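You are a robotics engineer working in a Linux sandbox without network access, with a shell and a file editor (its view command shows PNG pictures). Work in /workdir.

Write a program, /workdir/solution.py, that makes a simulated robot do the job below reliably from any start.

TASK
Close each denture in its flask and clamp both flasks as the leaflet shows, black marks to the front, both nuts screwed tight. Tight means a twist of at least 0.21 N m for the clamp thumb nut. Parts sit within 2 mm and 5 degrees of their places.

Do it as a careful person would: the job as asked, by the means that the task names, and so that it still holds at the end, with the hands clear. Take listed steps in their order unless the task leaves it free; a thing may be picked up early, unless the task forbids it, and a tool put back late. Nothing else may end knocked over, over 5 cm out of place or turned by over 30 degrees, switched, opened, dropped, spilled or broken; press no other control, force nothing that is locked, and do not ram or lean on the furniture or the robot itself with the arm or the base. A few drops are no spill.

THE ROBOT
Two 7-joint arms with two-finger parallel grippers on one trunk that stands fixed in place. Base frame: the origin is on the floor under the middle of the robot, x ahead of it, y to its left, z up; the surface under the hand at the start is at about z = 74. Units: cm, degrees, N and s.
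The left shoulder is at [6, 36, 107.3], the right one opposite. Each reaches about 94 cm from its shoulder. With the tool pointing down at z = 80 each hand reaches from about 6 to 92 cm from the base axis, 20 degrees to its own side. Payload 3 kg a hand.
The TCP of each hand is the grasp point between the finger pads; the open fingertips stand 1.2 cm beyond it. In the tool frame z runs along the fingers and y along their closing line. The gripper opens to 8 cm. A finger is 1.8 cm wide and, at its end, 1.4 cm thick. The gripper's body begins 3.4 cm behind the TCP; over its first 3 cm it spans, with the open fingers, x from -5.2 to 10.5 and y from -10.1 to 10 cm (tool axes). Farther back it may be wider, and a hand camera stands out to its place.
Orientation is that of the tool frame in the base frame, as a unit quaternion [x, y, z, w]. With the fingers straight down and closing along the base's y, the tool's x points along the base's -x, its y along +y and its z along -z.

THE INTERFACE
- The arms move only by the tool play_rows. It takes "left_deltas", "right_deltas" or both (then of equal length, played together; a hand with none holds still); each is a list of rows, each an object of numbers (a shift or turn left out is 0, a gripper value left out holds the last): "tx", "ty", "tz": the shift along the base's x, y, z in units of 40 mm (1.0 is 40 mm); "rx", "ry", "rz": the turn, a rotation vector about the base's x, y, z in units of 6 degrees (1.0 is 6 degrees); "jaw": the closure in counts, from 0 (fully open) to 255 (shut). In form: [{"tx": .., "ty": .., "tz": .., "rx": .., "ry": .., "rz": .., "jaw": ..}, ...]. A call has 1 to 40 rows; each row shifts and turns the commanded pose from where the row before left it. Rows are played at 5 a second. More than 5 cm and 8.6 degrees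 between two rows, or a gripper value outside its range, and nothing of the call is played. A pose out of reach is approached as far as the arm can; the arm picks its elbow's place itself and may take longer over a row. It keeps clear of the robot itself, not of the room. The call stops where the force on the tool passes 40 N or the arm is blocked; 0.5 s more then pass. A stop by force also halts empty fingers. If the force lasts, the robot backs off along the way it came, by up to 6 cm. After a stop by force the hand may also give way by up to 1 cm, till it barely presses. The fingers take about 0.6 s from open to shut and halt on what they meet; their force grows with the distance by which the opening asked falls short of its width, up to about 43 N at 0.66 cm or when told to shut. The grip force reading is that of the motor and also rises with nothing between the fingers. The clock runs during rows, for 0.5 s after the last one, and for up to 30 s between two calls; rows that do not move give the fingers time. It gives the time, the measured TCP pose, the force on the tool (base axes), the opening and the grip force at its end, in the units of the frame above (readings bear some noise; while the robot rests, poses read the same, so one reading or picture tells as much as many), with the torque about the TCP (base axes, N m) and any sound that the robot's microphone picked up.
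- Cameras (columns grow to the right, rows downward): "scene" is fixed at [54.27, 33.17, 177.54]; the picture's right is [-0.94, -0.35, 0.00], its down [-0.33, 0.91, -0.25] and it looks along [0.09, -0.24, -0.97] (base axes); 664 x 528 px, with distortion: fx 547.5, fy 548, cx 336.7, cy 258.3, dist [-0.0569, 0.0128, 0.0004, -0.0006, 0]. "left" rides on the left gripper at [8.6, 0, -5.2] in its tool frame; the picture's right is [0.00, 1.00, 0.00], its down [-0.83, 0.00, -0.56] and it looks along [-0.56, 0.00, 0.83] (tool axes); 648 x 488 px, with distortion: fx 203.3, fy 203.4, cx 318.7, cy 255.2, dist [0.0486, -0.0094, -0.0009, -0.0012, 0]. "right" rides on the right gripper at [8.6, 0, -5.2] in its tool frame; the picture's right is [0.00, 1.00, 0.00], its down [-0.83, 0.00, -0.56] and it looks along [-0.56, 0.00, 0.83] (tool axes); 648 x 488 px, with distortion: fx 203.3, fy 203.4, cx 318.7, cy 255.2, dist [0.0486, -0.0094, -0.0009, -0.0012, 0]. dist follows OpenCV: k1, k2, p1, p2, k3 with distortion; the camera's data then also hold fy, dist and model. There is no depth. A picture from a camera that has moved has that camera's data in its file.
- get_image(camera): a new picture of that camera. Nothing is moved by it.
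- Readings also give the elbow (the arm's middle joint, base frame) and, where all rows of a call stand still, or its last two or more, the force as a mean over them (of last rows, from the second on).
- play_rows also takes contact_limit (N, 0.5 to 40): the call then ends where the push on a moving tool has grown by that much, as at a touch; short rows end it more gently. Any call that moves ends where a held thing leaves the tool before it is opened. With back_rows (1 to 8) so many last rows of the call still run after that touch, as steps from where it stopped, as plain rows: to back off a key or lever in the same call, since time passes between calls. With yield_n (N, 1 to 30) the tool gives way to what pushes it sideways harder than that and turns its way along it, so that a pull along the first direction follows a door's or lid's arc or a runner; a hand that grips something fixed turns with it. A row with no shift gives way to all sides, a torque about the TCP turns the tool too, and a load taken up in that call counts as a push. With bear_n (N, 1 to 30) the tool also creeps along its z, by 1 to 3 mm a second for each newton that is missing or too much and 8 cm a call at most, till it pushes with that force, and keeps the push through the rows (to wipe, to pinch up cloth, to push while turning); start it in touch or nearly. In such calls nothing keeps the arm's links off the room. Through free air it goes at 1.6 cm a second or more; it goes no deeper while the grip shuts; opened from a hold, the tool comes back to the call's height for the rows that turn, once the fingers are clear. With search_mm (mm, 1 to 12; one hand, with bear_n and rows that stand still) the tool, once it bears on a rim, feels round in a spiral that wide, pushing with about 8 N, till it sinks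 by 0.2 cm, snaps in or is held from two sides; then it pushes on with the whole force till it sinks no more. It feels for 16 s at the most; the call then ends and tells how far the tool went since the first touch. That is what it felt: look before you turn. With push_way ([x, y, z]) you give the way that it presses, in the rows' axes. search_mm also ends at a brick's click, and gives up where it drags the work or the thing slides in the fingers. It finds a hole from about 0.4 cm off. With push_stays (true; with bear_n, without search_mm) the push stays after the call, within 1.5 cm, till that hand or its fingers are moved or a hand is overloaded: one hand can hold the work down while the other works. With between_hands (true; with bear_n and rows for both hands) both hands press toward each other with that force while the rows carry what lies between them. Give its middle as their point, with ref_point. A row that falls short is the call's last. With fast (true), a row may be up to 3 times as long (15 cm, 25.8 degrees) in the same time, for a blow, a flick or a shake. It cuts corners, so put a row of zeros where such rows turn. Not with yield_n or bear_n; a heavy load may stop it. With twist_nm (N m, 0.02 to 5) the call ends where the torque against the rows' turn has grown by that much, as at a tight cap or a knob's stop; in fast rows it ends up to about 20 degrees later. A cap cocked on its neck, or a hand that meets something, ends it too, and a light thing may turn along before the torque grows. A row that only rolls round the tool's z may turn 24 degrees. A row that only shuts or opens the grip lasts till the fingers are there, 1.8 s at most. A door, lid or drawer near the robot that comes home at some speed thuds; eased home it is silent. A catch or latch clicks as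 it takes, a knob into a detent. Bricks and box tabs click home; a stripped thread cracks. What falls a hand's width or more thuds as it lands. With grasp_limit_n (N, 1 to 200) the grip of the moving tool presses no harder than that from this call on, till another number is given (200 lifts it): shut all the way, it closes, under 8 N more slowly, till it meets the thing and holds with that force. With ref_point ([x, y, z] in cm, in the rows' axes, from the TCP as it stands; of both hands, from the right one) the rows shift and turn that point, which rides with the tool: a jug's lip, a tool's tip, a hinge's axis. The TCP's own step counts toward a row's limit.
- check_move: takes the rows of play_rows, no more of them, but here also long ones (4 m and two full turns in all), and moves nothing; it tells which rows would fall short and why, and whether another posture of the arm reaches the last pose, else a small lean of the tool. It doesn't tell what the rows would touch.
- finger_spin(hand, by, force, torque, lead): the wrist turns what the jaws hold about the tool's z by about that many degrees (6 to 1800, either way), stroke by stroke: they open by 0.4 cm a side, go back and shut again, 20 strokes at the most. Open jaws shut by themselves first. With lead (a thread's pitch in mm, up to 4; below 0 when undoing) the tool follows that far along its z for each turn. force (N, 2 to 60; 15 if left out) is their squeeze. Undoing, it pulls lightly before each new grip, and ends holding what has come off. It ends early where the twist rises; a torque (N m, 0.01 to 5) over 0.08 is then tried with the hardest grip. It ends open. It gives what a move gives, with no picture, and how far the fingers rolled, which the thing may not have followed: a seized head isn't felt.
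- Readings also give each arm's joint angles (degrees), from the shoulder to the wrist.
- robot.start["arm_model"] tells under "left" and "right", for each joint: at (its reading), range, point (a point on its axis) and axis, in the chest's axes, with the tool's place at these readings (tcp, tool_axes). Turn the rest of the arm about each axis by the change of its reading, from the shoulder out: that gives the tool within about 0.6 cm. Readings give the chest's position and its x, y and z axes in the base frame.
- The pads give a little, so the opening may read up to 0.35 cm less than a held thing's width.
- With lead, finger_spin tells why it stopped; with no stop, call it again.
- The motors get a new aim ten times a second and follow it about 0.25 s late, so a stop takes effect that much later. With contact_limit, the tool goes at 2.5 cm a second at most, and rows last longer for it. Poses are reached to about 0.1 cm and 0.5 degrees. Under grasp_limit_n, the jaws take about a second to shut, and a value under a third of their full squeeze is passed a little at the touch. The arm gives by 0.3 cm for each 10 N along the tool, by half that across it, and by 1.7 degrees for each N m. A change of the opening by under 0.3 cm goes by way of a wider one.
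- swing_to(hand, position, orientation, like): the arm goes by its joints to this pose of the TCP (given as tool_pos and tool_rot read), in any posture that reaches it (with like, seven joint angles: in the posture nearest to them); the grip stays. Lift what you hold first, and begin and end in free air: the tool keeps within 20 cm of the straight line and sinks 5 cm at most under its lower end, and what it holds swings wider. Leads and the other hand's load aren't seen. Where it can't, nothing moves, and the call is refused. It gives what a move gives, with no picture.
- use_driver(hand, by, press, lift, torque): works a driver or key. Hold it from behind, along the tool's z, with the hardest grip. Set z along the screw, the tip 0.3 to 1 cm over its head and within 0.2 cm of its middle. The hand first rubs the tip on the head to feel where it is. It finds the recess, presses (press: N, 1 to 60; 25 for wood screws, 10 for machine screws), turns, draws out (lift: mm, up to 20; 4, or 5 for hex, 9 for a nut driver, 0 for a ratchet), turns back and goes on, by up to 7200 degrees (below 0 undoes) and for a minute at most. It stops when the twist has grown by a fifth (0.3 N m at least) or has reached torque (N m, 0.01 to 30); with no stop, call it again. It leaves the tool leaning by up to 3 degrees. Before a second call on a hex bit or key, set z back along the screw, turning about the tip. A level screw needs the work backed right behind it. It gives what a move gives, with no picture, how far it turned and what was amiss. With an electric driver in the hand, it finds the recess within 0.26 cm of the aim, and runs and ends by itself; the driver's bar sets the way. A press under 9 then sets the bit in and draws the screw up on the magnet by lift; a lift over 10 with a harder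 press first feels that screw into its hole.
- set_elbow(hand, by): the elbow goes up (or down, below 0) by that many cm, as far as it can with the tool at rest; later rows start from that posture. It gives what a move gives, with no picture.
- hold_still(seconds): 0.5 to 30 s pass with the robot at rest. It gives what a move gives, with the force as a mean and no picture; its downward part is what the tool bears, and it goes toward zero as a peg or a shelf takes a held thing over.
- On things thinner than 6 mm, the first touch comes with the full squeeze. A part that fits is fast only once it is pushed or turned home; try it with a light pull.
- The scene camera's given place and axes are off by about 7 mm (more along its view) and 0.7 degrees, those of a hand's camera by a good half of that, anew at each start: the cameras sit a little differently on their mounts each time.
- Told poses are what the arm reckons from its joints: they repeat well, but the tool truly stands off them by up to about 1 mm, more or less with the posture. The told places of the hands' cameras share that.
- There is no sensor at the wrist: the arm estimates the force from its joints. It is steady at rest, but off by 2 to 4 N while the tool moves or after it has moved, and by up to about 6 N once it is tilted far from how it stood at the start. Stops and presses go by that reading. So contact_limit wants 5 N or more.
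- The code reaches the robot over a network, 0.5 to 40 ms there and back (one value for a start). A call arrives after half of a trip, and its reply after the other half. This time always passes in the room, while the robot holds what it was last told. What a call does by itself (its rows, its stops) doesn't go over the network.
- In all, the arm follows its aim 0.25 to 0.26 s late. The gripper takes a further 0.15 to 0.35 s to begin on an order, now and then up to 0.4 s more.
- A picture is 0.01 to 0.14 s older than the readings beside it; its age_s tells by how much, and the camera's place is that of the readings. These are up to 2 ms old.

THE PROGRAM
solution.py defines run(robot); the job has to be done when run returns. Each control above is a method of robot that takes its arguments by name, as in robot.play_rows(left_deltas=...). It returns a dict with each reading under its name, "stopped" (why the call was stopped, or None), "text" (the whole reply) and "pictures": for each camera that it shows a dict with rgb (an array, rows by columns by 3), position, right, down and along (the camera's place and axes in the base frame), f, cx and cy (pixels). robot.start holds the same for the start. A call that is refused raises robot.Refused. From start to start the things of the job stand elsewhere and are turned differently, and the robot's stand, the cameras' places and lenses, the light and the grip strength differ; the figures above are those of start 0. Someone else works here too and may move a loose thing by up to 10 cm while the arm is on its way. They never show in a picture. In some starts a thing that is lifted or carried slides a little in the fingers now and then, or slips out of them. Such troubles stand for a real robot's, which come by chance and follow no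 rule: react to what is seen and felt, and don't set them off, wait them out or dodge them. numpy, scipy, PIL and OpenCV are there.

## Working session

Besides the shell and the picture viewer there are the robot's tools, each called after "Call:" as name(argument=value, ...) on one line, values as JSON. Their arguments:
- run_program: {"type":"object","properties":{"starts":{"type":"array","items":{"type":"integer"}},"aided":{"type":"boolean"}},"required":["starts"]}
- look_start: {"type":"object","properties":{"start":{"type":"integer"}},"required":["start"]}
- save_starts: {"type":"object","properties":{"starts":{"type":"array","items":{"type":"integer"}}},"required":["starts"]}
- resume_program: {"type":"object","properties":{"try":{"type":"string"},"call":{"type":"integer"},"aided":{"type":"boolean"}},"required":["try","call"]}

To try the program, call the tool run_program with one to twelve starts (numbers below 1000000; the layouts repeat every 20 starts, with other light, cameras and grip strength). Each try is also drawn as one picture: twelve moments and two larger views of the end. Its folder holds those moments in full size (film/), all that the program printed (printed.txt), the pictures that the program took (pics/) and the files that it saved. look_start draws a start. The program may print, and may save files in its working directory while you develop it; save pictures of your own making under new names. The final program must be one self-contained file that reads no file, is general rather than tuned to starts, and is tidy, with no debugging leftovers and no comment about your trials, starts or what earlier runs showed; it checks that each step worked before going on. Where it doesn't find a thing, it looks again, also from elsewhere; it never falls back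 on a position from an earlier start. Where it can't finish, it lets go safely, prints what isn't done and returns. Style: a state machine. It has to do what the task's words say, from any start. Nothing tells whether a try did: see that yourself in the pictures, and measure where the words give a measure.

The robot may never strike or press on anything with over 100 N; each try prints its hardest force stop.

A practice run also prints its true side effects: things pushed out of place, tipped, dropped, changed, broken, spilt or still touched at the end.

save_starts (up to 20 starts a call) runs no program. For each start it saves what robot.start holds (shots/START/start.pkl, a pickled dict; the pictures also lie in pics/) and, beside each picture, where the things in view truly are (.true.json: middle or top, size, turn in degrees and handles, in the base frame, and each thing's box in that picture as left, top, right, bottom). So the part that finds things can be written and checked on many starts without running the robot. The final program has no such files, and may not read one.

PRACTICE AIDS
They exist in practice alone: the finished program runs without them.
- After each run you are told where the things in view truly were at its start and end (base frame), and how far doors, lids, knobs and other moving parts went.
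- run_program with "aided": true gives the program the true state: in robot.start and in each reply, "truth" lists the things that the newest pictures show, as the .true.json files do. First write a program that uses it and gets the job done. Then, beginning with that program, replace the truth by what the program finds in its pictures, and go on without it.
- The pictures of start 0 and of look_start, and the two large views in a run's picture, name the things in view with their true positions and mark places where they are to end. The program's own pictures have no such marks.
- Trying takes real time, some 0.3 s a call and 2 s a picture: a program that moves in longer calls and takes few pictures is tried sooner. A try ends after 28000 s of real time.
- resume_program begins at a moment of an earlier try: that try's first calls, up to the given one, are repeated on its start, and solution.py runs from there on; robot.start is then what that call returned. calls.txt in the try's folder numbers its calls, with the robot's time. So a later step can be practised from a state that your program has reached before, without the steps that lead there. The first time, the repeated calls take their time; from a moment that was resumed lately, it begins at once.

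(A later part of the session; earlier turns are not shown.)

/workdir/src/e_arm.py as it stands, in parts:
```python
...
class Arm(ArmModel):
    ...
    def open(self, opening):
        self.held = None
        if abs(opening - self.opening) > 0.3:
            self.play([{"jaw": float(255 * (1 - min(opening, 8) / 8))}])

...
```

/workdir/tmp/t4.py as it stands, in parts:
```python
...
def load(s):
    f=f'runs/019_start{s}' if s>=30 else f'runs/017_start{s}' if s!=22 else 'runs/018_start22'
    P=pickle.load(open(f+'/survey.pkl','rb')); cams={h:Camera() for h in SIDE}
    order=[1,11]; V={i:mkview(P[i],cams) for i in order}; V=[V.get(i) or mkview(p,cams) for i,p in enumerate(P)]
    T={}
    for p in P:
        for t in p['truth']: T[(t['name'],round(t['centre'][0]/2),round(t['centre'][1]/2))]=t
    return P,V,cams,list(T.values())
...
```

```bash
cd /workdir && cat src/f_job.py
```

```text
# ----------------------------------------------------------------------------------- state machine

# Where a hand looks from in a survey: x, y out to its own side from the base, yaw and pitch.
STATIONS = ((62, 8, 0, 0), (62, 28, 0, 0), (79, 24, 0, 0), (64, 4, 0, -25), (64, 20, -90, 0), (72, 2, -90, 0), (75, 7, -180, 0))
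MEETING = (62, 0, 103)    # where the hands pass a part between them
HOVER = 4.5 * UP
MOST_SETBACKS = 20
MOST_MOVES = 10     # of any one part


class Job:
    """The state machine: each state is a method that does one step, checks it and returns the next state."""

    def __init__(self, robot):
        self.robot = robot
        self.arms = [Arm(robot, hand) for hand in SIDE]
        self.scene = Scene()
        self.planner = Planner(self.scene, self.arms)
        self.plan = None
        self.waiting = []       # parts that a parked one must leave room for
        self.seat = None        # of the part being placed, in the base's frame
        self.tight = []         # nuts that were found tight since any last turned
        self.unsure = False     # whether things may have moved unseen
        self.tries = Counter()

    def run(self):
        state = self.survey
        while state:
            try:
                state = state()
            except (Setback, self.robot.Refused) as setback:
                print(f"Setback: {setback}")
                state = None if state == self.finish else self.recover if self.may("setback", MOST_SETBACKS) else self.finish
        if self.scene.todo():
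            print("Not done: not in the clamp are", ", ".join(part.name for part in self.scene.todo()))
        print("Both flasks are closed and clamped." if len(self.tight) >= 3 else "Not done: the nuts aren't both tight.")

    # Helpers of the states

    def may(self, step, most):
        self.tries[step] += 1
        return self.tries[step] <= most

    def other(self, arm):
        return self.arms[arm is self.arms[0]]

    def withdraw(self, arm):
        if not close_to(arm.tool, arm.rest, 1, 5):
            arm.move(*self.planner.way(arm, arm.rest))
        if arm.wound_up:
            arm.unwind()

    def make_ready(self, arm):
        self.withdraw(self.other(arm))
        if arm.wound_up and not arm.held:
            self.withdraw(arm)

    def travel(self, arm, goal, opening=None):
        self.make_ready(arm)
        arm.move(*self.planner.way(arm, goal))
        if opening is not None:
            arm.open(opening)
        if not close_to(arm.tool, goal, 0.2, 1):
            arm.move(goal, contact_limit=3 * TOUCH_N)

    def look_from(self, arm, tool):
        self.travel(arm, tool, None if arm.held else 8.0)
        return arm.look()

    def measure_hold(self, arm, view):
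        arm.hold = self.scene.measure_hold(arm.held, arm.tool, arm.hold, view)

    def measure_base(self, views, height):
        if not self.scene.measure_base(views, height):
            raise Setback("the clamp base isn't where it was")

    def let_go(self, arm):
        """Open a hand that had a load; if that is still in it, first lower it till it rests on something."""
        arm.held.pose, arm.held = None, None
        if arm.opening > 0.5:
            arm.lower(TABLE_Z, 0.3, 2 * TOUCH_N)
        arm.release()

    # States

    def survey(self):
        """Look over the board with both hands and find all that is loose; look from elsewhere if something is missing."""
        scene, views, again = self.scene, [], self.tries["search"]
        aside = bool(again) * (3 * direction(120 * again) + 2 * UP)
        for arm, (x, y, yaw, pitch) in itertools.product(self.arms, STATIONS):
            middle = 0 if scene.base.pose is None else scene.base.pose[1, 3]
            station = pose(aside + (x, middle + arm.side * y, CLEAR_Z)) @ attitude(arm.side * yaw, pitch)
            views.append(self.look_from(arm, arm.reachable(station)))
            if scene.base.pose is None:
                scene.spot_base(views)
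        missing = scene.find_parts(views) if scene.find_clamp(views) else [scene.base]
        if missing:
            print("Not found:", ", ".join(thing.name for thing in missing))
            needed = scene.base in missing or scene.todo()[0] in missing
            if self.may("search", 3 if needed else 1):
                return self.survey
            if needed:
                return self.finish
        self.tries["search"], self.unsure = 0, False
        return self.choose

    def choose(self):
        """Plan for the leaflet's next part; while the base is still light, first fetch those that it shuts in."""
        scene, planner, todo, loose = self.scene, self.planner, self.scene.todo(), self.scene.loose()
        if self.unsure or todo[:1] != loose[:1]:
            return self.survey
        if not todo:
            return self.tighten
        if scene.seated(todo[0]):
            todo[0].placed = True
            return self.choose
        stranded = planner.stranded(loose if todo == scene.parts else loose[:1])
        self.waiting = stranded or loose[:1]
        planner.lane = [scene.base.pose, scene.home] if scene.aside.any() else []
        if stranded:
            plan = planner.first_fetch(stranded[0])
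        elif scene.aside.any():
            plan = planner.first_slide(planner.slides([-scene.aside @ scene.base.pose[:3, 0]]))
        else:
            plan = planner.first_move(loose[0], set(loose), direct=False)
        if not plan:
            print(f"No way to get at the {self.waiting[0].name}")
            planner.refused.clear()
            return self.survey if self.may((self.waiting[0], "way"), 2) else self.finish
        self.plan = plan
        self.make_ready(plan.arm)
        if not plan.arm.can_move(*planner.way(plan.arm, plan.tool), plan.tool):
            planner.refused.append((plan, 0.12))
            return self.choose if self.may("plan", 200) else self.finish
        return self.slide_base if plan.part is scene.base else self.approach

    def slide_base(self):
        """Push the base along the board with a fingertip: out of the way, or back to its place."""
        scene, arm = self.scene, self.plan.arm
        if not self.may(scene.base, MOST_MOVES):
            return self.finish
        home, stroke = scene.home, (self.plan.end - self.plan.tool)[:3, 3]
        self.hover()
        self.stroke()
        scene.move_base(shifted(scene.base.pose, (arm.tool - self.plan.tool)[:3, 3]))
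        arm.move(shifted(arm.tool, 3 * UP), shifted(arm.tool, 10 * UP - 2 * unit(stroke)))
        there = scene.measure_base([arm.look()])
        scene.aside = (scene.base.pose - home)[:3, 3] * (abs(within(scene.base.pose, home[:3, 3])[0]) > 1.5)
        if not there:
            raise Setback("the clamp base isn't where it was pushed to")
        return self.choose

    def approach(self):
        """Look at the part from close by; plan anew if it isn't where it was."""
        plan, part, arm = self.plan, self.plan.part, self.plan.arm
        if not self.may(part, MOST_MOVES):
            return self.finish
        if plan.direct and part.shape.mark_z and part.front < 2 and self.may((part, "front"), 3):
            return self.find_front
        self.hover()
        before, view = part.pose, arm.look()
        if not self.scene.refine(part, [view]):
            part.pose = None
            raise Setback(f"the {part.name} isn't where it was")
        if not part.shape.symmetry:
            part.pose = part.pose @ level(0, 0, 0, -offset(before, part.pose)[5])
        if not close_to(before, part.pose, 0.5, 5):
            return self.choose
        plan.tool = part.pose @ inverse(before) @ plan.tool
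        return self.grasp if plan.end is None else self.pull

    def find_front(self):
        """Look at a long side of a flask part, to see whether it bears the black mark."""
        part, obstacles = self.plan.part, self.planner.obstacles(self.plan.part)
        turns = np.roll((90, 50, -90, 130, -50, -130), 1 - self.tries[part, "front"])
        for height, turn, arm in itertools.product((6, 10, 14), turns, (self.plan.arm, self.other(self.plan.arm))):
            tool = pose(part.middle + height * UP) @ attitude(heading(part.pose[:3, 0]) + turn)
            if arm.reaches(tool, 0.2) and not arm.hits(tool, 8.0, obstacles, 1.0):
                self.scene.orient(part, [self.look_from(arm, tool)])
                break
        return self.choose

    def hover(self):
        """Bring the hand over the planned pose; should that fail, the plan and all like it stay refused."""
        self.planner.refused.append((self.plan, 2.0))
        self.travel(self.plan.arm, shifted(self.plan.tool, HOVER), self.plan.opening)
        self.planner.refused.pop()

    def reach_down(self):
        plan, arm = self.plan, self.plan.arm
        self.planner.refused.append((plan, 0.12))
        arm.trim(shifted(plan.tool, HOVER))
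        if arm.lower(plan.tool[2, 3], 0.3):
            arm.lower(plan.tool[2, 3], 0.3, 2 * TOUCH_N)    # a light touch may be noise
        if not close_to(arm.tool, plan.tool, 0.3, 2):
            raise Setback(f"the fingers didn't get down to the {plan.part.name}")
        if plan.direct:
            self.planner.refused.pop()

    def stroke(self):
        """Move a fingertip along the planned line, and ease it off what it has moved."""
        arm, shift = self.plan.arm, (self.plan.end - self.plan.tool)[:3, 3]
        self.reach_down()
        arm.feel(shift, 0.3, STROKE_N)
        arm.play([row(-0.8 * unit(shift))])

    def find_again(self, arm, part):
        if not self.scene.find(part, Overhead([arm.look()], part.middle[:2] - 16, part.middle[:2] + 16)):
            raise Setback(f"the {part.name} isn't to be seen where it was left")

    def pull(self):
        """Hook a fingertip behind the part and draw it nearer."""
        self.stroke()
        self.plan.arm.rise(6)
        self.find_again(self.plan.arm, self.plan.part)
        return self.choose

    def grasp(self):
        """Grip the part, lift it a little and see how it sits in the fingers."""
        part, arm = self.plan.part, self.plan.arm
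        self.reach_down()
        arm.grip(part)
        arm.rise(2)
        self.measure_hold(arm, arm.look())
        if part.toppled and not part.shape.handle:
            return self.tip_over
        if part.toppled and tilt(DOWN @ arm.hold) < 17:
            return self.hand_over
        return self.place if self.plan.direct else self.park

    def tip_over(self):
        """Have a part that stood on its edge set down so far aslant that it comes to lie flat."""
        part, arm = self.plan.part, self.plan.arm
        middle, lean = carry(arm.hold, UP * part.shape.height / 2), attitude(0, -50 if tilt(DOWN @ arm.hold) < 17 else 22)
        arm.hold = pose(middle) @ inverse(lean) @ pose(-np.hypot(*part.shape.half) * UP)
        part.shape = part.kind
        return self.park

    def hand_over(self):
        """Right a toppled part: hold it out to the other hand, which takes it from its proper top."""
        part, shape, giver, taker = self.plan.part, self.plan.part.shape, self.plan.arm, self.other(self.plan.arm)
        giving, taking = (attitude(-90 * arm.side, tilt(shape.righting) / 2) for arm in (giver, taker))
        if np.array_equal(shape.righting[:3, :3], CROSSWISE):
            giving, giver.hold = attitude(0, 0, -90 * giver.side), squared(giver.hold, shape)
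        else:
            giver.hold = aligned(giver.hold, DOWN)
        offered = pose(MEETING) @ giving @ DOWN @ inverse(aligned(giver.hold, DOWN))
        self.measure_hold(giver, self.look_from(giver, offered))
        free_end = -np.sign(inverse(giver.hold)[0, 3]) if shape.symmetry == 180 else 1
        taking = shifted(taking, carry(part.pose, np.multiply(shape.handle, (free_end, 1, 1))))
        taker.open(2 * part.kind.half[1] + 2)
        taker.move(taking @ pose((0, 0, -22)))
        try:
            taker.trim(taking @ pose((0, 0, -3)))
            if taker.feel(3 * taking[:3, 2], 0.3, 2 * TOUCH_N):
                raise Setback("the hands met")
            taker.grip(Thing(part.name, part.kind, pose=part.pose @ shape.righting))
            self.plan.arm, taker.held, part.shape = taker, part, part.kind
        finally:
            spare = self.other(self.plan.arm)
            spare.release()
            spare.move(spare.tool @ pose((0, 0, -10)))
        self.measure_hold(taker, self.look_from(taker, pose(MEETING) @ attitude(-90 * taker.side)))
        return self.park

    def park(self):
        """Set the held part down where it is in nobody's way and can be grasped for its seat."""
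        part, arm = self.plan.part, self.plan.arm
        where = self.planner.parking(arm, [other for other in self.waiting if other is not part])
        if where is None:
            self.let_go(arm)
            return self.survey
        tool = where @ inverse(arm.hold)
        self.planner.bad_spots.append(where[:3, 3])
        self.travel(arm, shifted(tool, 1.5 * UP))
        self.planner.bad_spots.clear()
        arm.lower(tool[2, 3] - 1)
        arm.release()
        part.pose = where
        arm.rise(4)
        views = [arm.look()]
        if self.scene.refine(part, views) and tilt(part.pose) < 5 and self.scene.recognise(part, views):
            self.scene.orient(part, views)
        else:
            self.find_again(arm, part)
        return self.choose

    def place(self):
        """Line the part up with the clamp by a picture of both, and lower it till it touches."""
        part, arm, base = self.plan.part, self.plan.arm, self.scene.base
        placing = self.planner.placing(arm, part, arm.hold, self.planner.obstacles(part))
        if not placing:
            return self.park
        _, seat, goal = placing
        view = self.look_from(arm, self.planner.entry(part, seat, goal @ inverse(arm.hold))[0])
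        self.seat, goal = inverse(base.pose) @ seat, inverse(base.pose) @ goal
        self.measure_hold(arm, view)
        if part.shape is DENTURE and not close_to(arm.hold, arm.meant, 0.35, 6):
            return self.park    # one picture doesn't tell well enough which way a denture has slid
        self.measure_base([view], part.pose[2, 3] - BOARD_Z)
        tool = (base.pose if part.shape in ON_POSTS else self.scene.measure_stack(view)) @ goal @ inverse(arm.hold)
        front, over = self.planner.entry(part, seat, tool)
        if not close_to(front, arm.tool, 0.4, 3) and self.may((part, "line up"), 5):
            return self.place
        arm.move(front)
        if arm.feel(over[:3, 3] - front[:3, 3], 0.5):
            raise Setback("the hand met something on its way into the clamp")
        arm.trim(over)
        arm.lower(tool[2, 3] - 0.6)
        for _ in range(2):
            before = arm.tool[2, 3]
            if before > tool[2, 3] + (0.12 if tilt(goal) > 1 else 0.4 * part.shape.sinks):
                arm.search()
            if not tool[2, 3] + part.shape.sinks < arm.tool[2, 3] < before - 0.2:
                break
            arm.lower(tool[2, 3] - 0.6)
        if arm.tool[2, 3] < tool[2, 3] + 0.6 * part.shape.sinks:
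            return self.start_nut if part.shape is NUT else self.release
        arm.rise(over[2, 3] - arm.tool[2, 3])
        arm.move(front)
        self.tries[part, "seat"] += 1
        if self.tries[part, "seat"] % 3:
            return self.place
        part.front, self.unsure = 0.0, True
        return self.park

    def release(self):
        """Let go of the seated part."""
        self.plan.arm.release()
        return self.check

    def start_nut(self):
        """Give the nut its first turn on the post."""
        self.plan.arm.spin(360)
        self.seat = shifted(self.seat, -THREAD_PITCH * UP)
        return self.check

    def check(self):
        """Draw the hand out of the clamp and see that the part sits in its place."""
        scene, part, arm = self.scene, self.plan.part, self.plan.arm
        part.pose, part.placed, scene.latest = scene.base.pose @ self.seat, True, part
        arm.rise(part.shape.height + 1.2)
        views = [arm.look()]
        if part.shape.symmetry:
            arm.move(shifted(arm.tool, -6 * scene.base.pose[:3, 1]))
            views.append(arm.look())
        scene.measure_base(views, self.seat[2, 3])
        if not scene.sits(part, views):
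            raise Setback(f"the {part.name} doesn't seem to sit in its place")
        return self.choose

    def tighten(self):
        """Screw the nuts down in turn, so that the bar stays level, till both are on their springs and turn no more."""
        scene, nut = self.scene, self.scene.parts[-1 - self.tries["spin"] % 2]
        if not self.may("spin", 30):
            return self.finish
        arm = min(self.arms, key=lambda arm: arm.stretch(pose(nut.middle) @ DOWN))
        grip = pose(1.5 * UP) @ attitude(heading(nut.middle - arm.shoulder) - 45 * arm.side + 60)
        self.travel(arm, shifted(grip, nut.pose[:3, 3] + 3 * UP), 4.6)
        view = arm.look()
        self.measure_base([view], POST_TOP)
        scene.measure_nut(nut, view)
        arm.trim(shifted(grip, nut.pose[:3, 3] + 2 * UP))
        arm.lower(nut.pose[2, 3] + 1.5, 0.3)
        before = arm.tool[2, 3]
        tight = arm.spin(600)
        nut.pose = shifted(nut.pose, (arm.tool[2, 3] - before) * UP)
        if tight and nut.pose[2, 3] > BOARD_Z + scene.seat_height(nut) + 0.35:
            arm.spin(-180)    # it has jammed on the thread
            tight = False
        self.tight = self.tight + [nut] if tight else []
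        arm.rise(3)
        return self.finish if len(self.tight) >= 3 else self.tighten

    def recover(self):
        """Set down whatever is still held, then look at everything anew."""
        self.unsure = True
        for arm in self.arms:
            arm.call(PAUSE)
            if arm.held and not arm.holds():
                self.let_go(arm)
        return self.park if any(arm.held for arm in self.arms) else self.survey

    def finish(self):
        """Let go of everything and take the hands away."""
        for arm in self.arms:
            if arm.held:
                self.let_go(arm)
            self.withdraw(arm)


def run(robot):
    Job(robot).run()
```

```bash
cd /workdir && awk 'length>120{print FILENAME": "FNR": "length}' src/[a-f]_*.py; cat src/z_debug.py; cat tmp/ed.py
```

```text
src/a_shapes.py: 298: 141
src/b_vision.py: 179: 121
src/b_vision.py: 234: 124
src/c_scene.py: 71: 123
src/c_scene.py: 77: 128
src/c_scene.py: 143: 122
src/c_scene.py: 174: 126
src/c_scene.py: 181: 129
src/c_scene.py: 242: 123
src/c_scene.py: 263: 122
src/d_plan.py: 45: 126
src/d_plan.py: 56: 124
src/d_plan.py: 82: 121
src/d_plan.py: 90: 125
src/d_plan.py: 121: 126
src/d_plan.py: 192: 127
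src/d_plan.py: 200: 127
src/d_plan.py: 269: 125
src/d_plan.py: 350: 121
src/d_plan.py: 391: 129
src/d_plan.py: 435: 124
src/d_plan.py: 475: 136
src/e_arm.py: 13: 121
src/e_arm.py: 143: 148
src/f_job.py: 6: 128
src/f_job.py: 35: 125
src/f_job.py: 38: 121
src/f_job.py: 89: 122
src/f_job.py: 236: 122


# ---- development only
import pickle as _pk, time as _tm, traceback as _tb
np.set_printoptions(precision=2, suppress=True, linewidth=200)
_LOG = []; _REC = []; _TRUTH = []; _SNAP = []; _J = []; _SEEN = {}
def _log(*a): _LOG.append(f"{len(_REC):4d} " + " ".join(str(x) for x in a))
def _tname(p): return {'yellow spring': 'yellow clamp spring', 'black nut': 'clamp thumb nut', 'clamp base': 'flask clamp base'}.get(p.name, p.name)
def _err(p):
    ts = [t for t in _TRUTH if t['name'] == _tname(p)]
    if not ts or p.pose is None: return ''
    t = min(ts, key=lambda t: np.linalg.norm(t['centre'] - p.middle))
    a = wrapped(heading(p.pose[:3, 0]) - t['yaw']) * bool(p.shape.symmetry)
    h = POST_TOP if p.shape is BASE else p.shape.height + (.6 if p.shape.mark_z else 0)
    return f"ERR {carry(p.pose, [0, 0, h / 2]) - t['centre']} yaw {a:.1f} tilt {tilt(p.pose):.1f}/{t.get('tilt')} true {t['centre']}"
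class _Proxy:
    def __init__(s, r): s.r = r; s.start = r.start; s.Refused = r.Refused
    def __getattr__(s, n):
        def f(**k):
            try: o = getattr(s.r, n)(**k)
            except s.Refused as e: _REC.append((n, k, str(e))); _log('REFUSED', e); raise
            d = dict(o); d['pictures'] = {c: {a: b for a, b in p.items() if a != 'rgb'} for c, p in o.get('pictures', {}).items()}
            _REC.append((n, k, d))
            if n == 'get_image' and o.get('truth') is not None: 
                busy = [_tname(j.plan.part) for j in _J if j.plan and j.plan.part.pose is not None and (j.plan.arm.held or j.plan.part.placed)] + ['flask clamp base']
                for t in o['truth']:
                    old = _SEEN.setdefault(t['name'], [])
                    if all(np.linalg.norm(np.subtract(t['centre'], c)) > .7 for c in old):
                        if len(old) >= (2 if 'clamp' in t['name'] else 1) and t['name'] not in busy and 'shirt' not in t['name'] and _SNAP[-1][1] not in ('park', 'pull'): _log('MOVED', t['name'], old[-2:], '->', t['centre'])
                        old.append(t['centre'])
                _TRUTH[:] = o['truth']
            if n == 'check_move' and 'short' in o['text']: _log('  check', len(next(iter(k.values()))), o['text'][:260])
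            extra = [l for l in o['text'].split('\n') if not l.startswith(('time_s', 'left', 'right', 'chest')) and not l.startswith('stop' if n == 'play_rows' else 'stops')]
            if n in ('set_elbow', 'swing_to'): _log('UNWIND', n, o[k['hand'] + '_joint angles'], extra)
            if extra and n in ('play_rows', 'finger_spin'): _log('  ', n, str(extra)[:260])
            return o
        return f
def _wrap(cls, name, after=None, before=None):
    g = getattr(cls, name)
    def f(s, *a, **k):
        if before: before(s, *a)
        o = g(s, *a, **k)
        if after: after(s, o, *a)
        return o
    f.__name__ = name; setattr(cls, name, f)
def _desc(pl):
    if pl is None: return 'NONE'
    p = pl.part; g = inverse(p.pose) @ pl.tool
    e = Rotation.from_matrix((pl.tool @ inverse(DOWN))[:3, :3]).as_euler('ZXY', degrees=True).round()
    return f"{p.name} {p.middle.round(1)} c{pl.cost:.0f} {pl.arm.hand} {'' if pl.end is None else 'PULL' + str((pl.end - pl.tool)[:2, 3].round(1))} yrp{e} {g[:3, 3].round(1)} o{pl.opening:.1f} {[b.name for b in pl.blockers]} {'direct' * pl.direct} f{p.front:.1f}"
def _state(j):
    sc = j.scene; ix = lambda p: None if p is None else -1 if p is sc.base else sc.parts.index(p)
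    return dict(things=[(t.pose, t.placed, t.front) for t in (sc.board, sc.base, *sc.parts)], toppled={i: TOPPLED.index(p.shape) for i, p in enumerate(sc.parts) if p.toppled}, arms=[(a.camera.pose, a.camera.grey, ix(a.held), a.hold, a.reading and {k: v for k, v in a.reading.items() if k not in ('pictures',)}) for a in j.arms],
                plan=j.plan and (ix(j.plan.part), j.arms.index(j.plan.arm), j.plan.tool, j.plan.opening, j.plan.end, j.plan.direct), seat=j.seat, aside=sc.aside)
for _n, _f in list(vars(Job).items()):
    if callable(_f) and _f.__code__.co_argcount == 1 and _f.__doc__ and _n not in ('run', 'stroke', 'hover'):
        _wrap(Job, _n, before=lambda s, n=_n: (_log(n, f'cpu{_tm.process_time():.0f}') if n in ('survey', 'recover', 'finish', 'slide_base', 'park', 'pull', 'find_front', 'hand_over', 'tip_over') else 0, _SNAP.append((len(_REC), n, _state(s)))))
_wrap(Job, 'choose', lambda s, o: _log('CHOOSE', _desc(s.plan), '->', o.__name__))
_wrap(Job, 'survey', lambda s, o: [_log('MISSING' if p.pose is None else 'TOPPLED' if p.toppled else '   ', p.name, _err(p), f'{p.front:.1f}') for p in (s.scene.base, *s.scene.todo())])
_wrap(Job, 'approach', lambda s, o: _log('  seen', _err(s.plan.part)))
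_wrap(Job, 'measure_hold', lambda s, o, arm, v: _log('  hold', arm.hold[:3, 3], f'pitch {tilt(DOWN @ arm.hold):.1f} w{arm.opening} s{support(arm.held, [v], s.scene.known(arm.held))["all"]:.2f}', _err(arm.held)))
_wrap(Scene, 'measure_base', lambda s, o, *a: _log(f'  base s{support(s.base, a[0], s.known(s.base))["all"]:.2f}', _err(s.base)))
_wrap(Arm, 'lower', lambda s, o, z, *a: _log(f'  lower touch={o} above={s.tool[2, 3] - z:.2f} F={s.reading[s.hand + "_contact_force"]}'))
_wrap(Arm, 'search', lambda s, o: _log('  SEARCH', s.reading['stopped']))
_wrap(Arm, 'look', lambda s, o: (_SNAP.append((len(_REC), 'look ' + s.hand, _state(_J[0]))), setattr(s, '_view', o)))
_wrap(Scene, 'seated', lambda s, o, p: p.placed and _log('  CHECK', o, p.name, min((offset(x, p.pose) for x in s.seats(p)), key=np.linalg.norm), _err(p)))
_wrap(Scene, 'measure_nut', lambda s, o, n, v: _log('     nut', _err(n)))
_init = Setback.__init__
Setback.__init__ = lambda s, m: (_log('SETBACK', m), _init(s, m))[1]
_RESUME = None; _MAIN = Job.run
def run(robot):
    if _RESUME: robot.start.update(_pk.loads(bytes.fromhex(_START)))
    job = Job(_Proxy(robot)); _J[:] = [job]
    if _RESUME:
        name, st = _pk.loads(bytes.fromhex(_RESUME)); sc = job.scene; th = lambda i: None if i is None else sc.base if i < 0 else sc.parts[i]
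        for t, v in zip((sc.board, sc.base, *sc.parts), st['things']): t.pose, t.placed, t.front = v
        for a, (cp, g, h, hold, r) in zip(job.arms, st['arms']): a.camera.pose, a.camera.grey, a.held, a.hold, a.meant, a.reading = cp, g, th(h), hold, hold, r
        if st['plan']: i, a, t, o, e, d = st['plan']; job.plan = Plan(0, th(i), job.arms[a], t, o, e, direct=d)
        for i in st.get('toppled', ()): sc.parts[i].shape = TOPPLED[st['toppled'][i]]
        job.seat = st['seat']; sc.aside = st.get('aside', sc.aside)
        job.survey = lambda: (delattr(job, 'survey'), getattr(job, name))[1]
    try:
        if 'scenario' in globals(): scenario(job)
        if not globals().get('_ONLY'): _MAIN(job)
    except Exception as e: print('CRASH', e); _log(_tb.format_exc())
    _log(f'end cpu{_tm.process_time():.0f}')
    open('log.txt', 'w').write('\n'.join(_LOG) + '\n'); _pk.dump((_REC, _SNAP), open('rec.pkl', 'wb'))
def ed(f,*pairs):
    import glob
    f=glob.glob(f'/workdir/src/{f}_*.py')[0]; s=open(f).read()
    for a,b in zip(pairs[::2],pairs[1::2]):
        if isinstance(a,tuple):
            i=s.index(a[0]); j=s.index(a[1],i+1) if a[1] else len(s); s=s[:i]+b+s[j:]
        else:
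            assert s.count(a)==1,(s.count(a),a); s=s.replace(a,b)
    open(f,'w').write(s)
```

View /workdir/start0/pics/000_scene.png

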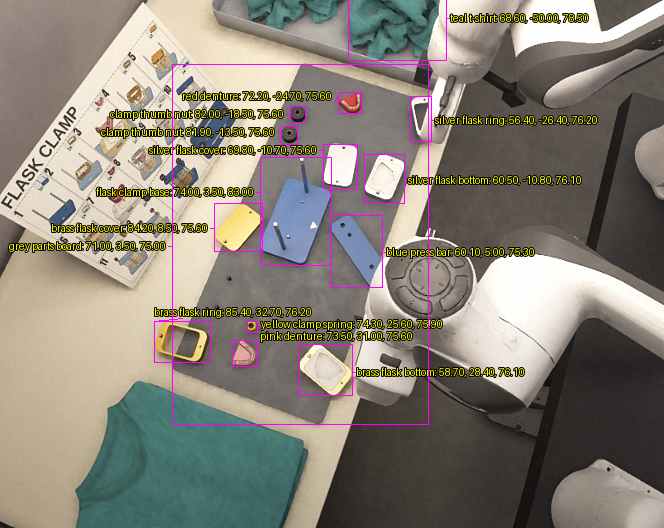

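```bash
cd /workdir && ls shots; ls shots/0 shots/0/pics; python3 -c "
import json;d=json.load(open('shots/0/pics/000_scene.true.json'))
d=d if isinstance(d,list) else d.get('things',d)
for t in d: print({k:v for k,v in t.items() if k in('name','centre','size','yaw')})
"; cat dev.py | head -60; ls runs/040_start40/pics | head -30
```

```text
0
1
10
11
12
13
14
15
16
17
18
19
2
3
4
5
6
7
8
9
shots/0:
pics
start.pkl

shots/0/pics:
000_left.json
000_left.png
000_left.true.json
000_right.json
000_right.png
000_right.true.json
000_scene.json
000_scene.png
000_scene.true.json
{'name': 'brass flask bottom', 'centre': [58.7, 28.4, 76.1], 'size': [9.0, 5.8, 2.6], 'yaw': 161.0}
{'name': 'pink denture', 'centre': [73.5, 31.0, 75.6], 'size': [5.2, 4.0, 1.6], 'yaw': -90.0}
{'name': 'brass flask ring', 'centre': [85.4, 32.7, 76.2], 'size': [9.0, 5.8, 2.8], 'yaw': -175.0}
{'name': 'brass flask cover', 'centre': [84.2, 8.5, 75.6], 'size': [9.0, 5.8, 1.6], 'yaw': -108.0}
{'name': 'silver flask bottom', 'centre': [60.5, -10.8, 76.1], 'size': [9.0, 5.8, 2.6], 'yaw': -93.0}
{'name': 'red denture', 'centre': [72.2, -24.7, 75.6], 'size': [5.2, 4.0, 1.6], 'yaw': -136.0}
{'name': 'silver flask ring', 'centre': [56.4, -26.4, 76.2], 'size': [9.0, 5.8, 2.8], 'yaw': -62.0}
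{'name': 'silver flask cover', 'centre': [69.8, -10.7, 75.6], 'size': [9.0, 5.8, 1.6], 'yaw': 100.0}
{'name': 'blue press bar', 'centre': [60.1, 5.0, 75.3], 'size': [15.2, 4.8, 1.0], 'yaw': -37.0}
{'name': 'yellow clamp spring', 'centre': [53.2, 19.0, 75.1], 'size': [1.8, 1.8, 2.2], 'yaw': 129.0}
{'name': 'yellow clamp spring', 'centre': [74.3, 25.6, 75.9], 'size': [1.8, 1.8, 2.2], 'yaw': -111.0}
{'name': 'clamp thumb nut', 'centre': [81.9, -13.5, 75.6], 'size': [3.2, 3.2, 1.6], 'yaw': -172.0}
{'name': 'clamp thumb nut', 'centre': [82.0, -18.5, 75.6], 'size': [3.2, 3.2, 1.6], 'yaw': -90.0}
{'name': 'grey parts board', 'centre': [71.0, 3.5, 75.0], 'size': [69.0, 30.0, 2.0], 'yaw': -90.0}
{'name': 'flask clamp base', 'centre': [74.0, 3.5, 83.0], 'size': [16.0, 9.6, 16.5], 'yaw': -90.0}
{'name': 'teal t-shirt', 'centre': [68.6, -50.0, 78.5]}
"""offline helpers"""
import glob, pickle, time, sys
for f in sorted(glob.glob('/workdir/src/[a-y]_*.py')): exec(compile(open(f).read(),f,'exec'))
np.set_printoptions(precision=2,suppress=True,linewidth=200)
def mkview(p,cams,h=None):
    h=h or p['hand']; r=p['read']
    return View(p,cams[h],pose(r[h+'_tool_pos'],Rotation.from_quat(r[h+'_tool_rot']).as_matrix()),r[h+'_width'])
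def draw(items,out='tmp/a.png',cols=4,S=280,scene=()):
    ims=[]
    for t,v in items:
        m=Match(t,v,scene,2.5)
        if not m.usable: continue
        uv=v.project(carry(t.pose,m.points)); c=(uv.min(0)+uv.max(0))/2; h=(uv.max(0)-uv.min(0)).max()/2+10; k=S/2/h
        A=np.array([[-k,0,S/2+k*c[0]],[0,-k,S/2+k*c[1]]]); im=cv2.warpAffine(v.picture['rgb'][:,:,::-1].copy(),A,(S,S),flags=cv2.INTER_CUBIC)
        for p,w,e in zip(uv,m.weights,m.misses): cv2.circle(im,tuple(np.round(A@[*p,1]).astype(int)),1,(0,255,0) if w>.5 and abs(e)<1 else (255,0,255),-1)
        ims.append(im)
    while len(ims)%cols: ims.append(ims[0]*0)
    cv2.imwrite(out,np.vstack([np.hstack(ims[i:i+cols]) for i in range(0,len(ims),cols)]))
def rd(d): return {str(k):round(float(v),2) for k,v in sorted(d.items())}

class Replay:
    """a finished try: rec, snapshots, and a Job restored at a snapshot"""
    def __init__(s,d):
        s.d=glob.glob('/workdir/runs/'+d)[0]; s.rec,s.snaps=pickle.load(open(s.d+'/rec.pkl','rb'))
        s.start=pickle.load(open('/workdir/shots/0/start.pkl','rb')); s.Refused=KeyError
    def picture(s,n):
        name,k,o=s.rec[n-1]; c=k['camera']; p=dict(o['pictures'][c]); p['rgb']=cv2.imread(sorted(glob.glob(f'{s.d}/pics/*_{c}.png'),key=lambda f:int(f.split('/')[-1].split('_')[0]))[-1-sum(r[0]=='get_image' and r[1]['camera']==c for r in s.rec[n:])])[:,:,::-1].copy(); p['truth']=o.get('truth'); return p
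    def job(s,n,name=None):
        k,name,st=[x for x in s.snaps if x[0]==n and (name is None or x[1].startswith(name))][0]
        j=Job(s); sc=j.scene; th=lambda i:None if i is None else sc.base if i<0 else sc.parts[i]
        for t,v in zip((sc.board,sc.base,*sc.parts),st['things']): t.pose,t.placed,t.front=v
        for a,(cp,g,h,hold,r) in zip(j.arms,st['arms']): a.camera.pose,a.camera.grey,a.held,a.hold,a.reading=cp,g,th(h),hold,r
        if st['plan']: i,a,t,o,e,d=st['plan']; j.plan=Plan(0,th(i),j.arms[a],t,o,e,direct=d)
        for i in st.get('toppled',()): sc.parts[i].shape=TOPPLED[st['toppled'][i]] if isinstance(st['toppled'],dict) else [t for t in TOPPLED if t.upright is sc.parts[i].shape][0]
        j.seat=st['seat']; sc.aside=st.get('aside',sc.aside)
        if name.startswith('look'):
            j.arm=a=[a for a in j.arms if a.hand==name[5:]][0]; j.view=View(s.picture(n),a.camera,a.tool,a.opening)
        return j
    def looks(s):
        out=[]; state=None
        for n,name,st in s.snaps:
            if name.startswith('look'): out.append((n,state))
            else: state=name
        return out
    def show(s,a,b):
        for i in range(a,min(b,len(s.rec))+1):
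            n,k,o=s.rec[i-1]
            if n in('get_image','check_move') or isinstance(o,str): print(i,n); continue
            h=k.get('hand') or [x for x in k if 'deltas' in x][0][:-7]
            e=(Rotation.from_quat(o[h+'_tool_rot'])*Rotation.from_quat([0,1,0,0]).inv()).as_euler('ZXY',degrees=True).round(1)
            print(i,h[0],len(k.get(h+'_deltas',[])),o['time_s'],o[h+'_tool_pos'],e,o[h+'_contact_force'],o[h+'_moment'],o[h+'_width'],'STOP'*bool(o['stopped']))

def after(R,n):
    """the Job state at the first snapshot after look n"""
    i=[i for i,x in enumerate(R.snaps) if x[0]==n and x[1].startswith('look')][0]
    k,name,_=R.snaps[i+1]; return R.job(k,name)
def frames(items,out='tmp/a.png',cols=3,box=(150,100,490,400),k=1.5,gain=1):
    """items: (view,[things],label) -> fixed crops, upright"""
    ims=[]
    for v,ts,label in items:
000_left.json
000_left.png
000_right.json
000_right.png
000_scene.json
000_scene.png
005_left.json
005_left.png
008_left.json
008_left.png
012_left.json
012_left.png
015_left.json
015_left.png
019_left.json
019_left.png
022_left.json
022_left.png
026_left.json
026_left.png
031_right.json
031_right.png
035_right.json
035_right.png
038_right.json
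038_right.png
042_right.json
042_right.png
046_right.json
046_right.png
```

```bash
cd /workdir && cat > tmp/a.py <<'E'
import cv2, json, numpy as np
# align each start's leaflet to start 0's by features, then crop upright
def load(i): return cv2.imread(f'/workdir/shots/{i}/pics/000_scene.png')
ims=[]
for i in range(20):
    im=load(i); ims.append(cv2.resize(im,(332,264),interpolation=cv2.INTER_AREA))
cv2.imwrite('tmp/a.png',np.vstack([np.hstack(ims[i:i+5]) for i in range(0,20,5)]))
E
python3 tmp/a.py
```

```text
(no output)
```

View /workdir/tmp/a.png

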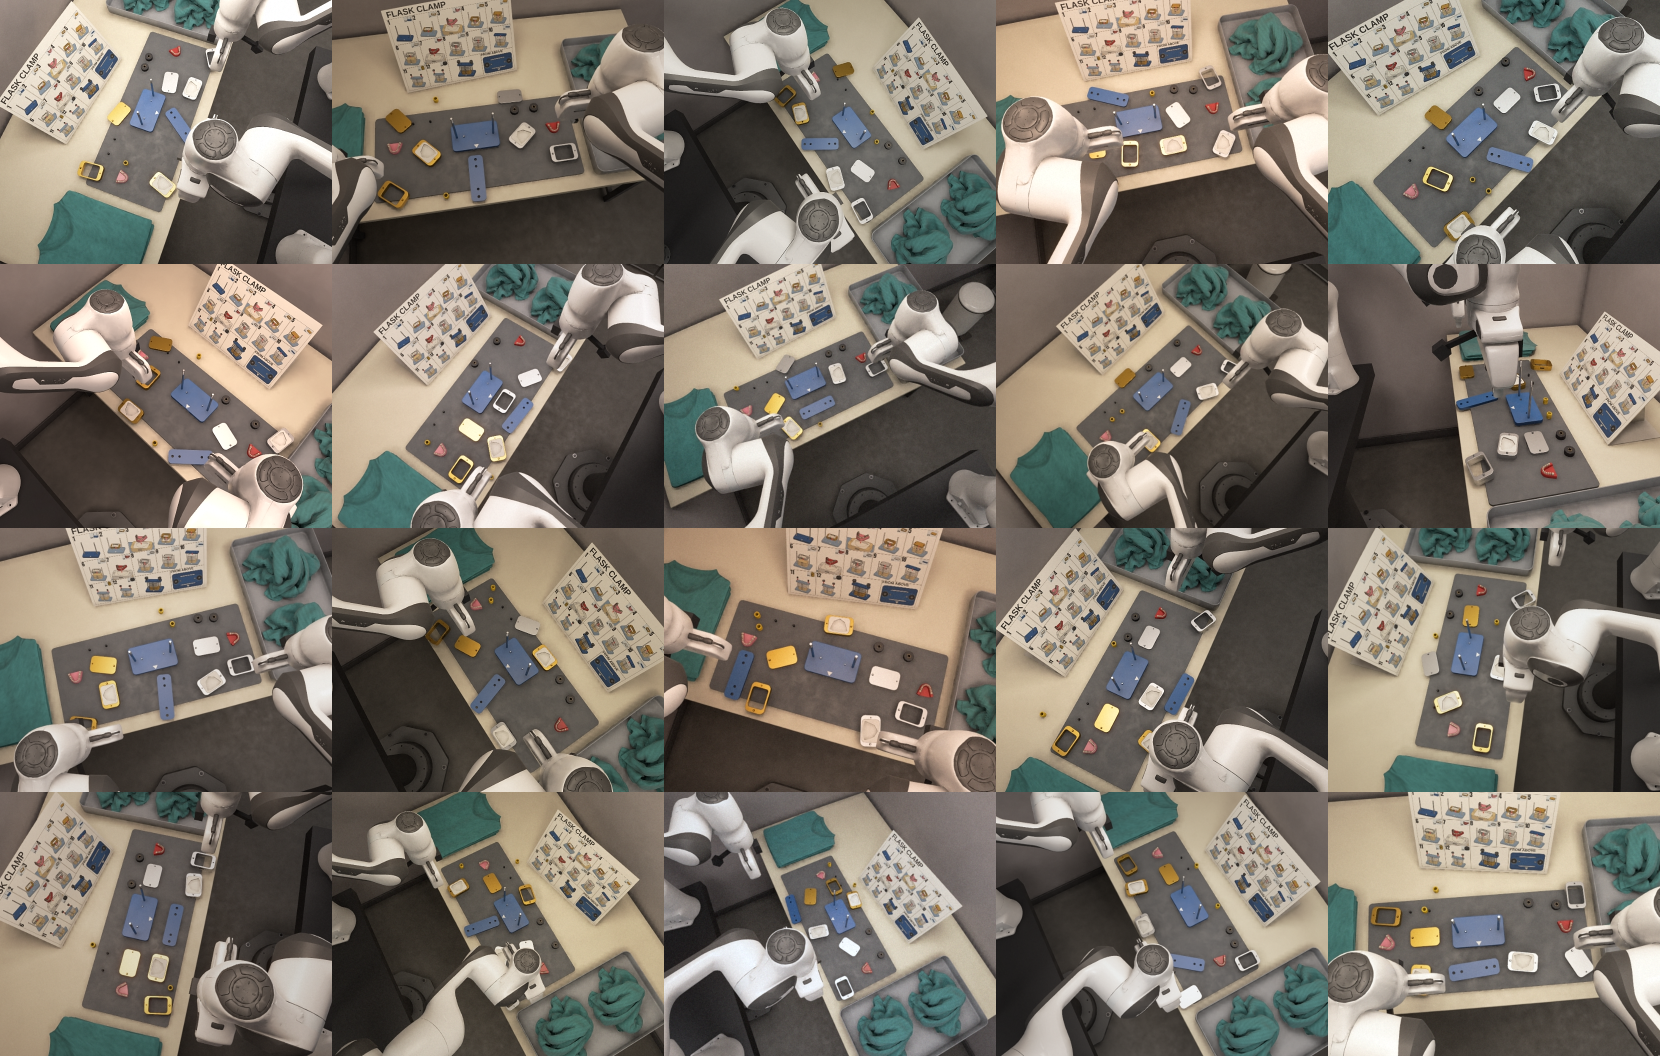

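```bash
cd /workdir && cat > tmp/a.py <<'E'
import cv2, json, numpy as np
def load(i): return cv2.imread(f'/workdir/shots/{i}/pics/000_scene.png')
def cam(i):
    c=json.load(open(f'/workdir/shots/{i}/pics/000_scene.json')); return c
def by(i):
    d=json.load(open(f'/workdir/shots/{i}/pics/000_scene.true.json')); d=d if isinstance(d,list) else d['things']
    return [t for t in d if 'board' in t['name']][0]['centre'][1]
def proj(c,P):
    R=np.array([c['right'],c['down'],c['along']]); q=(P-np.array(c['position']))@R.T
    K=np.array([[c['f'],0,c['cx']],[0,c['fy'],c['cy']],[0,0,1]])
    return cv2.projectPoints(q.reshape(-1,3),np.zeros(3),np.zeros(3),K,np.array(c['dist']))[0].reshape(P.shape[:-1]+(2,))
# corners of the leaflet, read off two starts
obs={5:[(225*2,(271-264)*2),(322*2,(334-264)*2),(265*2,(390-264)*2),(190*2,(326-264)*2)],
     11:[((593-332)*2,(543-528)*2),((672-332)*2,(655-528)*2),((604-332)*2,(692-528)*2),((543-332)*2,(590-528)*2)],
     16:[((565-332)*2,(812-792)*2),((639-332)*2,(882-792)*2),((597-332)*2,(928-792)*2),((529-332)*2,(848-792)*2)],
     7:[((719-664)*2,(298-264)*2),((818-664)*2,(262-264)*2),((838-664)*2,(318-264)*2),((743-664)*2,(360-264)*2)]}
from scipy.optimize import least_squares
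def res(x): return np.concatenate([(proj(cam(i),x.reshape(4,3)+[0,by(i),0])-np.array(o)).ravel() for i,o in obs.items()])
x=least_squares(res,np.array([[115,20,95],[115,-20,95],[100,-20,75],[100,20,75]],float).ravel(),loss='soft_l1').x.reshape(4,3); print(x.round(1))
W,H=400,290
u,v=np.meshgrid(np.linspace(-.03,1.03,W),np.linspace(-.03,1.03,H))
P=(x[0]*((1-u)*(1-v))[...,None]+x[1]*(u*(1-v))[...,None]+x[2]*(u*v)[...,None]+x[3]*((1-u)*v)[...,None])
ims=[]
for i in range(20):
    m=proj(cam(i),P+[0,by(i),0]).astype(np.float32)
    im=cv2.remap(load(i),m,None,cv2.INTER_CUBIC).astype(float)
    w=np.percentile(im.reshape(-1,3),75,axis=0); ims.append((im/w*225).clip(0,255).astype(np.uint8))
cv2.imwrite('tmp/a.png',np.vstack([np.hstack(ims[i:i+4]) for i in range(0,20,4)]))
E
python3 tmp/a.py
```

```text
[[103.7  14.8 106.7]
 [118.  -21.5  92.8]
 [ 94.8 -21.1  82.8]
 [ 92.5  19.1  83.7]]Traceback (most recent call last):
  File "/workdir/tmp/a.py", line 25, in <module>
    m=proj(cam(i),P+[0,by(i),0]).astype(np.float32)
                       ~~^^^
  File "/workdir/tmp/a.py", line 7, in by
    return [t for t in d if 'board' in t['name']][0]['centre'][1]
           ~~~~~~~~~~~~~~~~~~~~~~~~~~~~~~~~~~~~~~^^^
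IndexError: list index out of range
```

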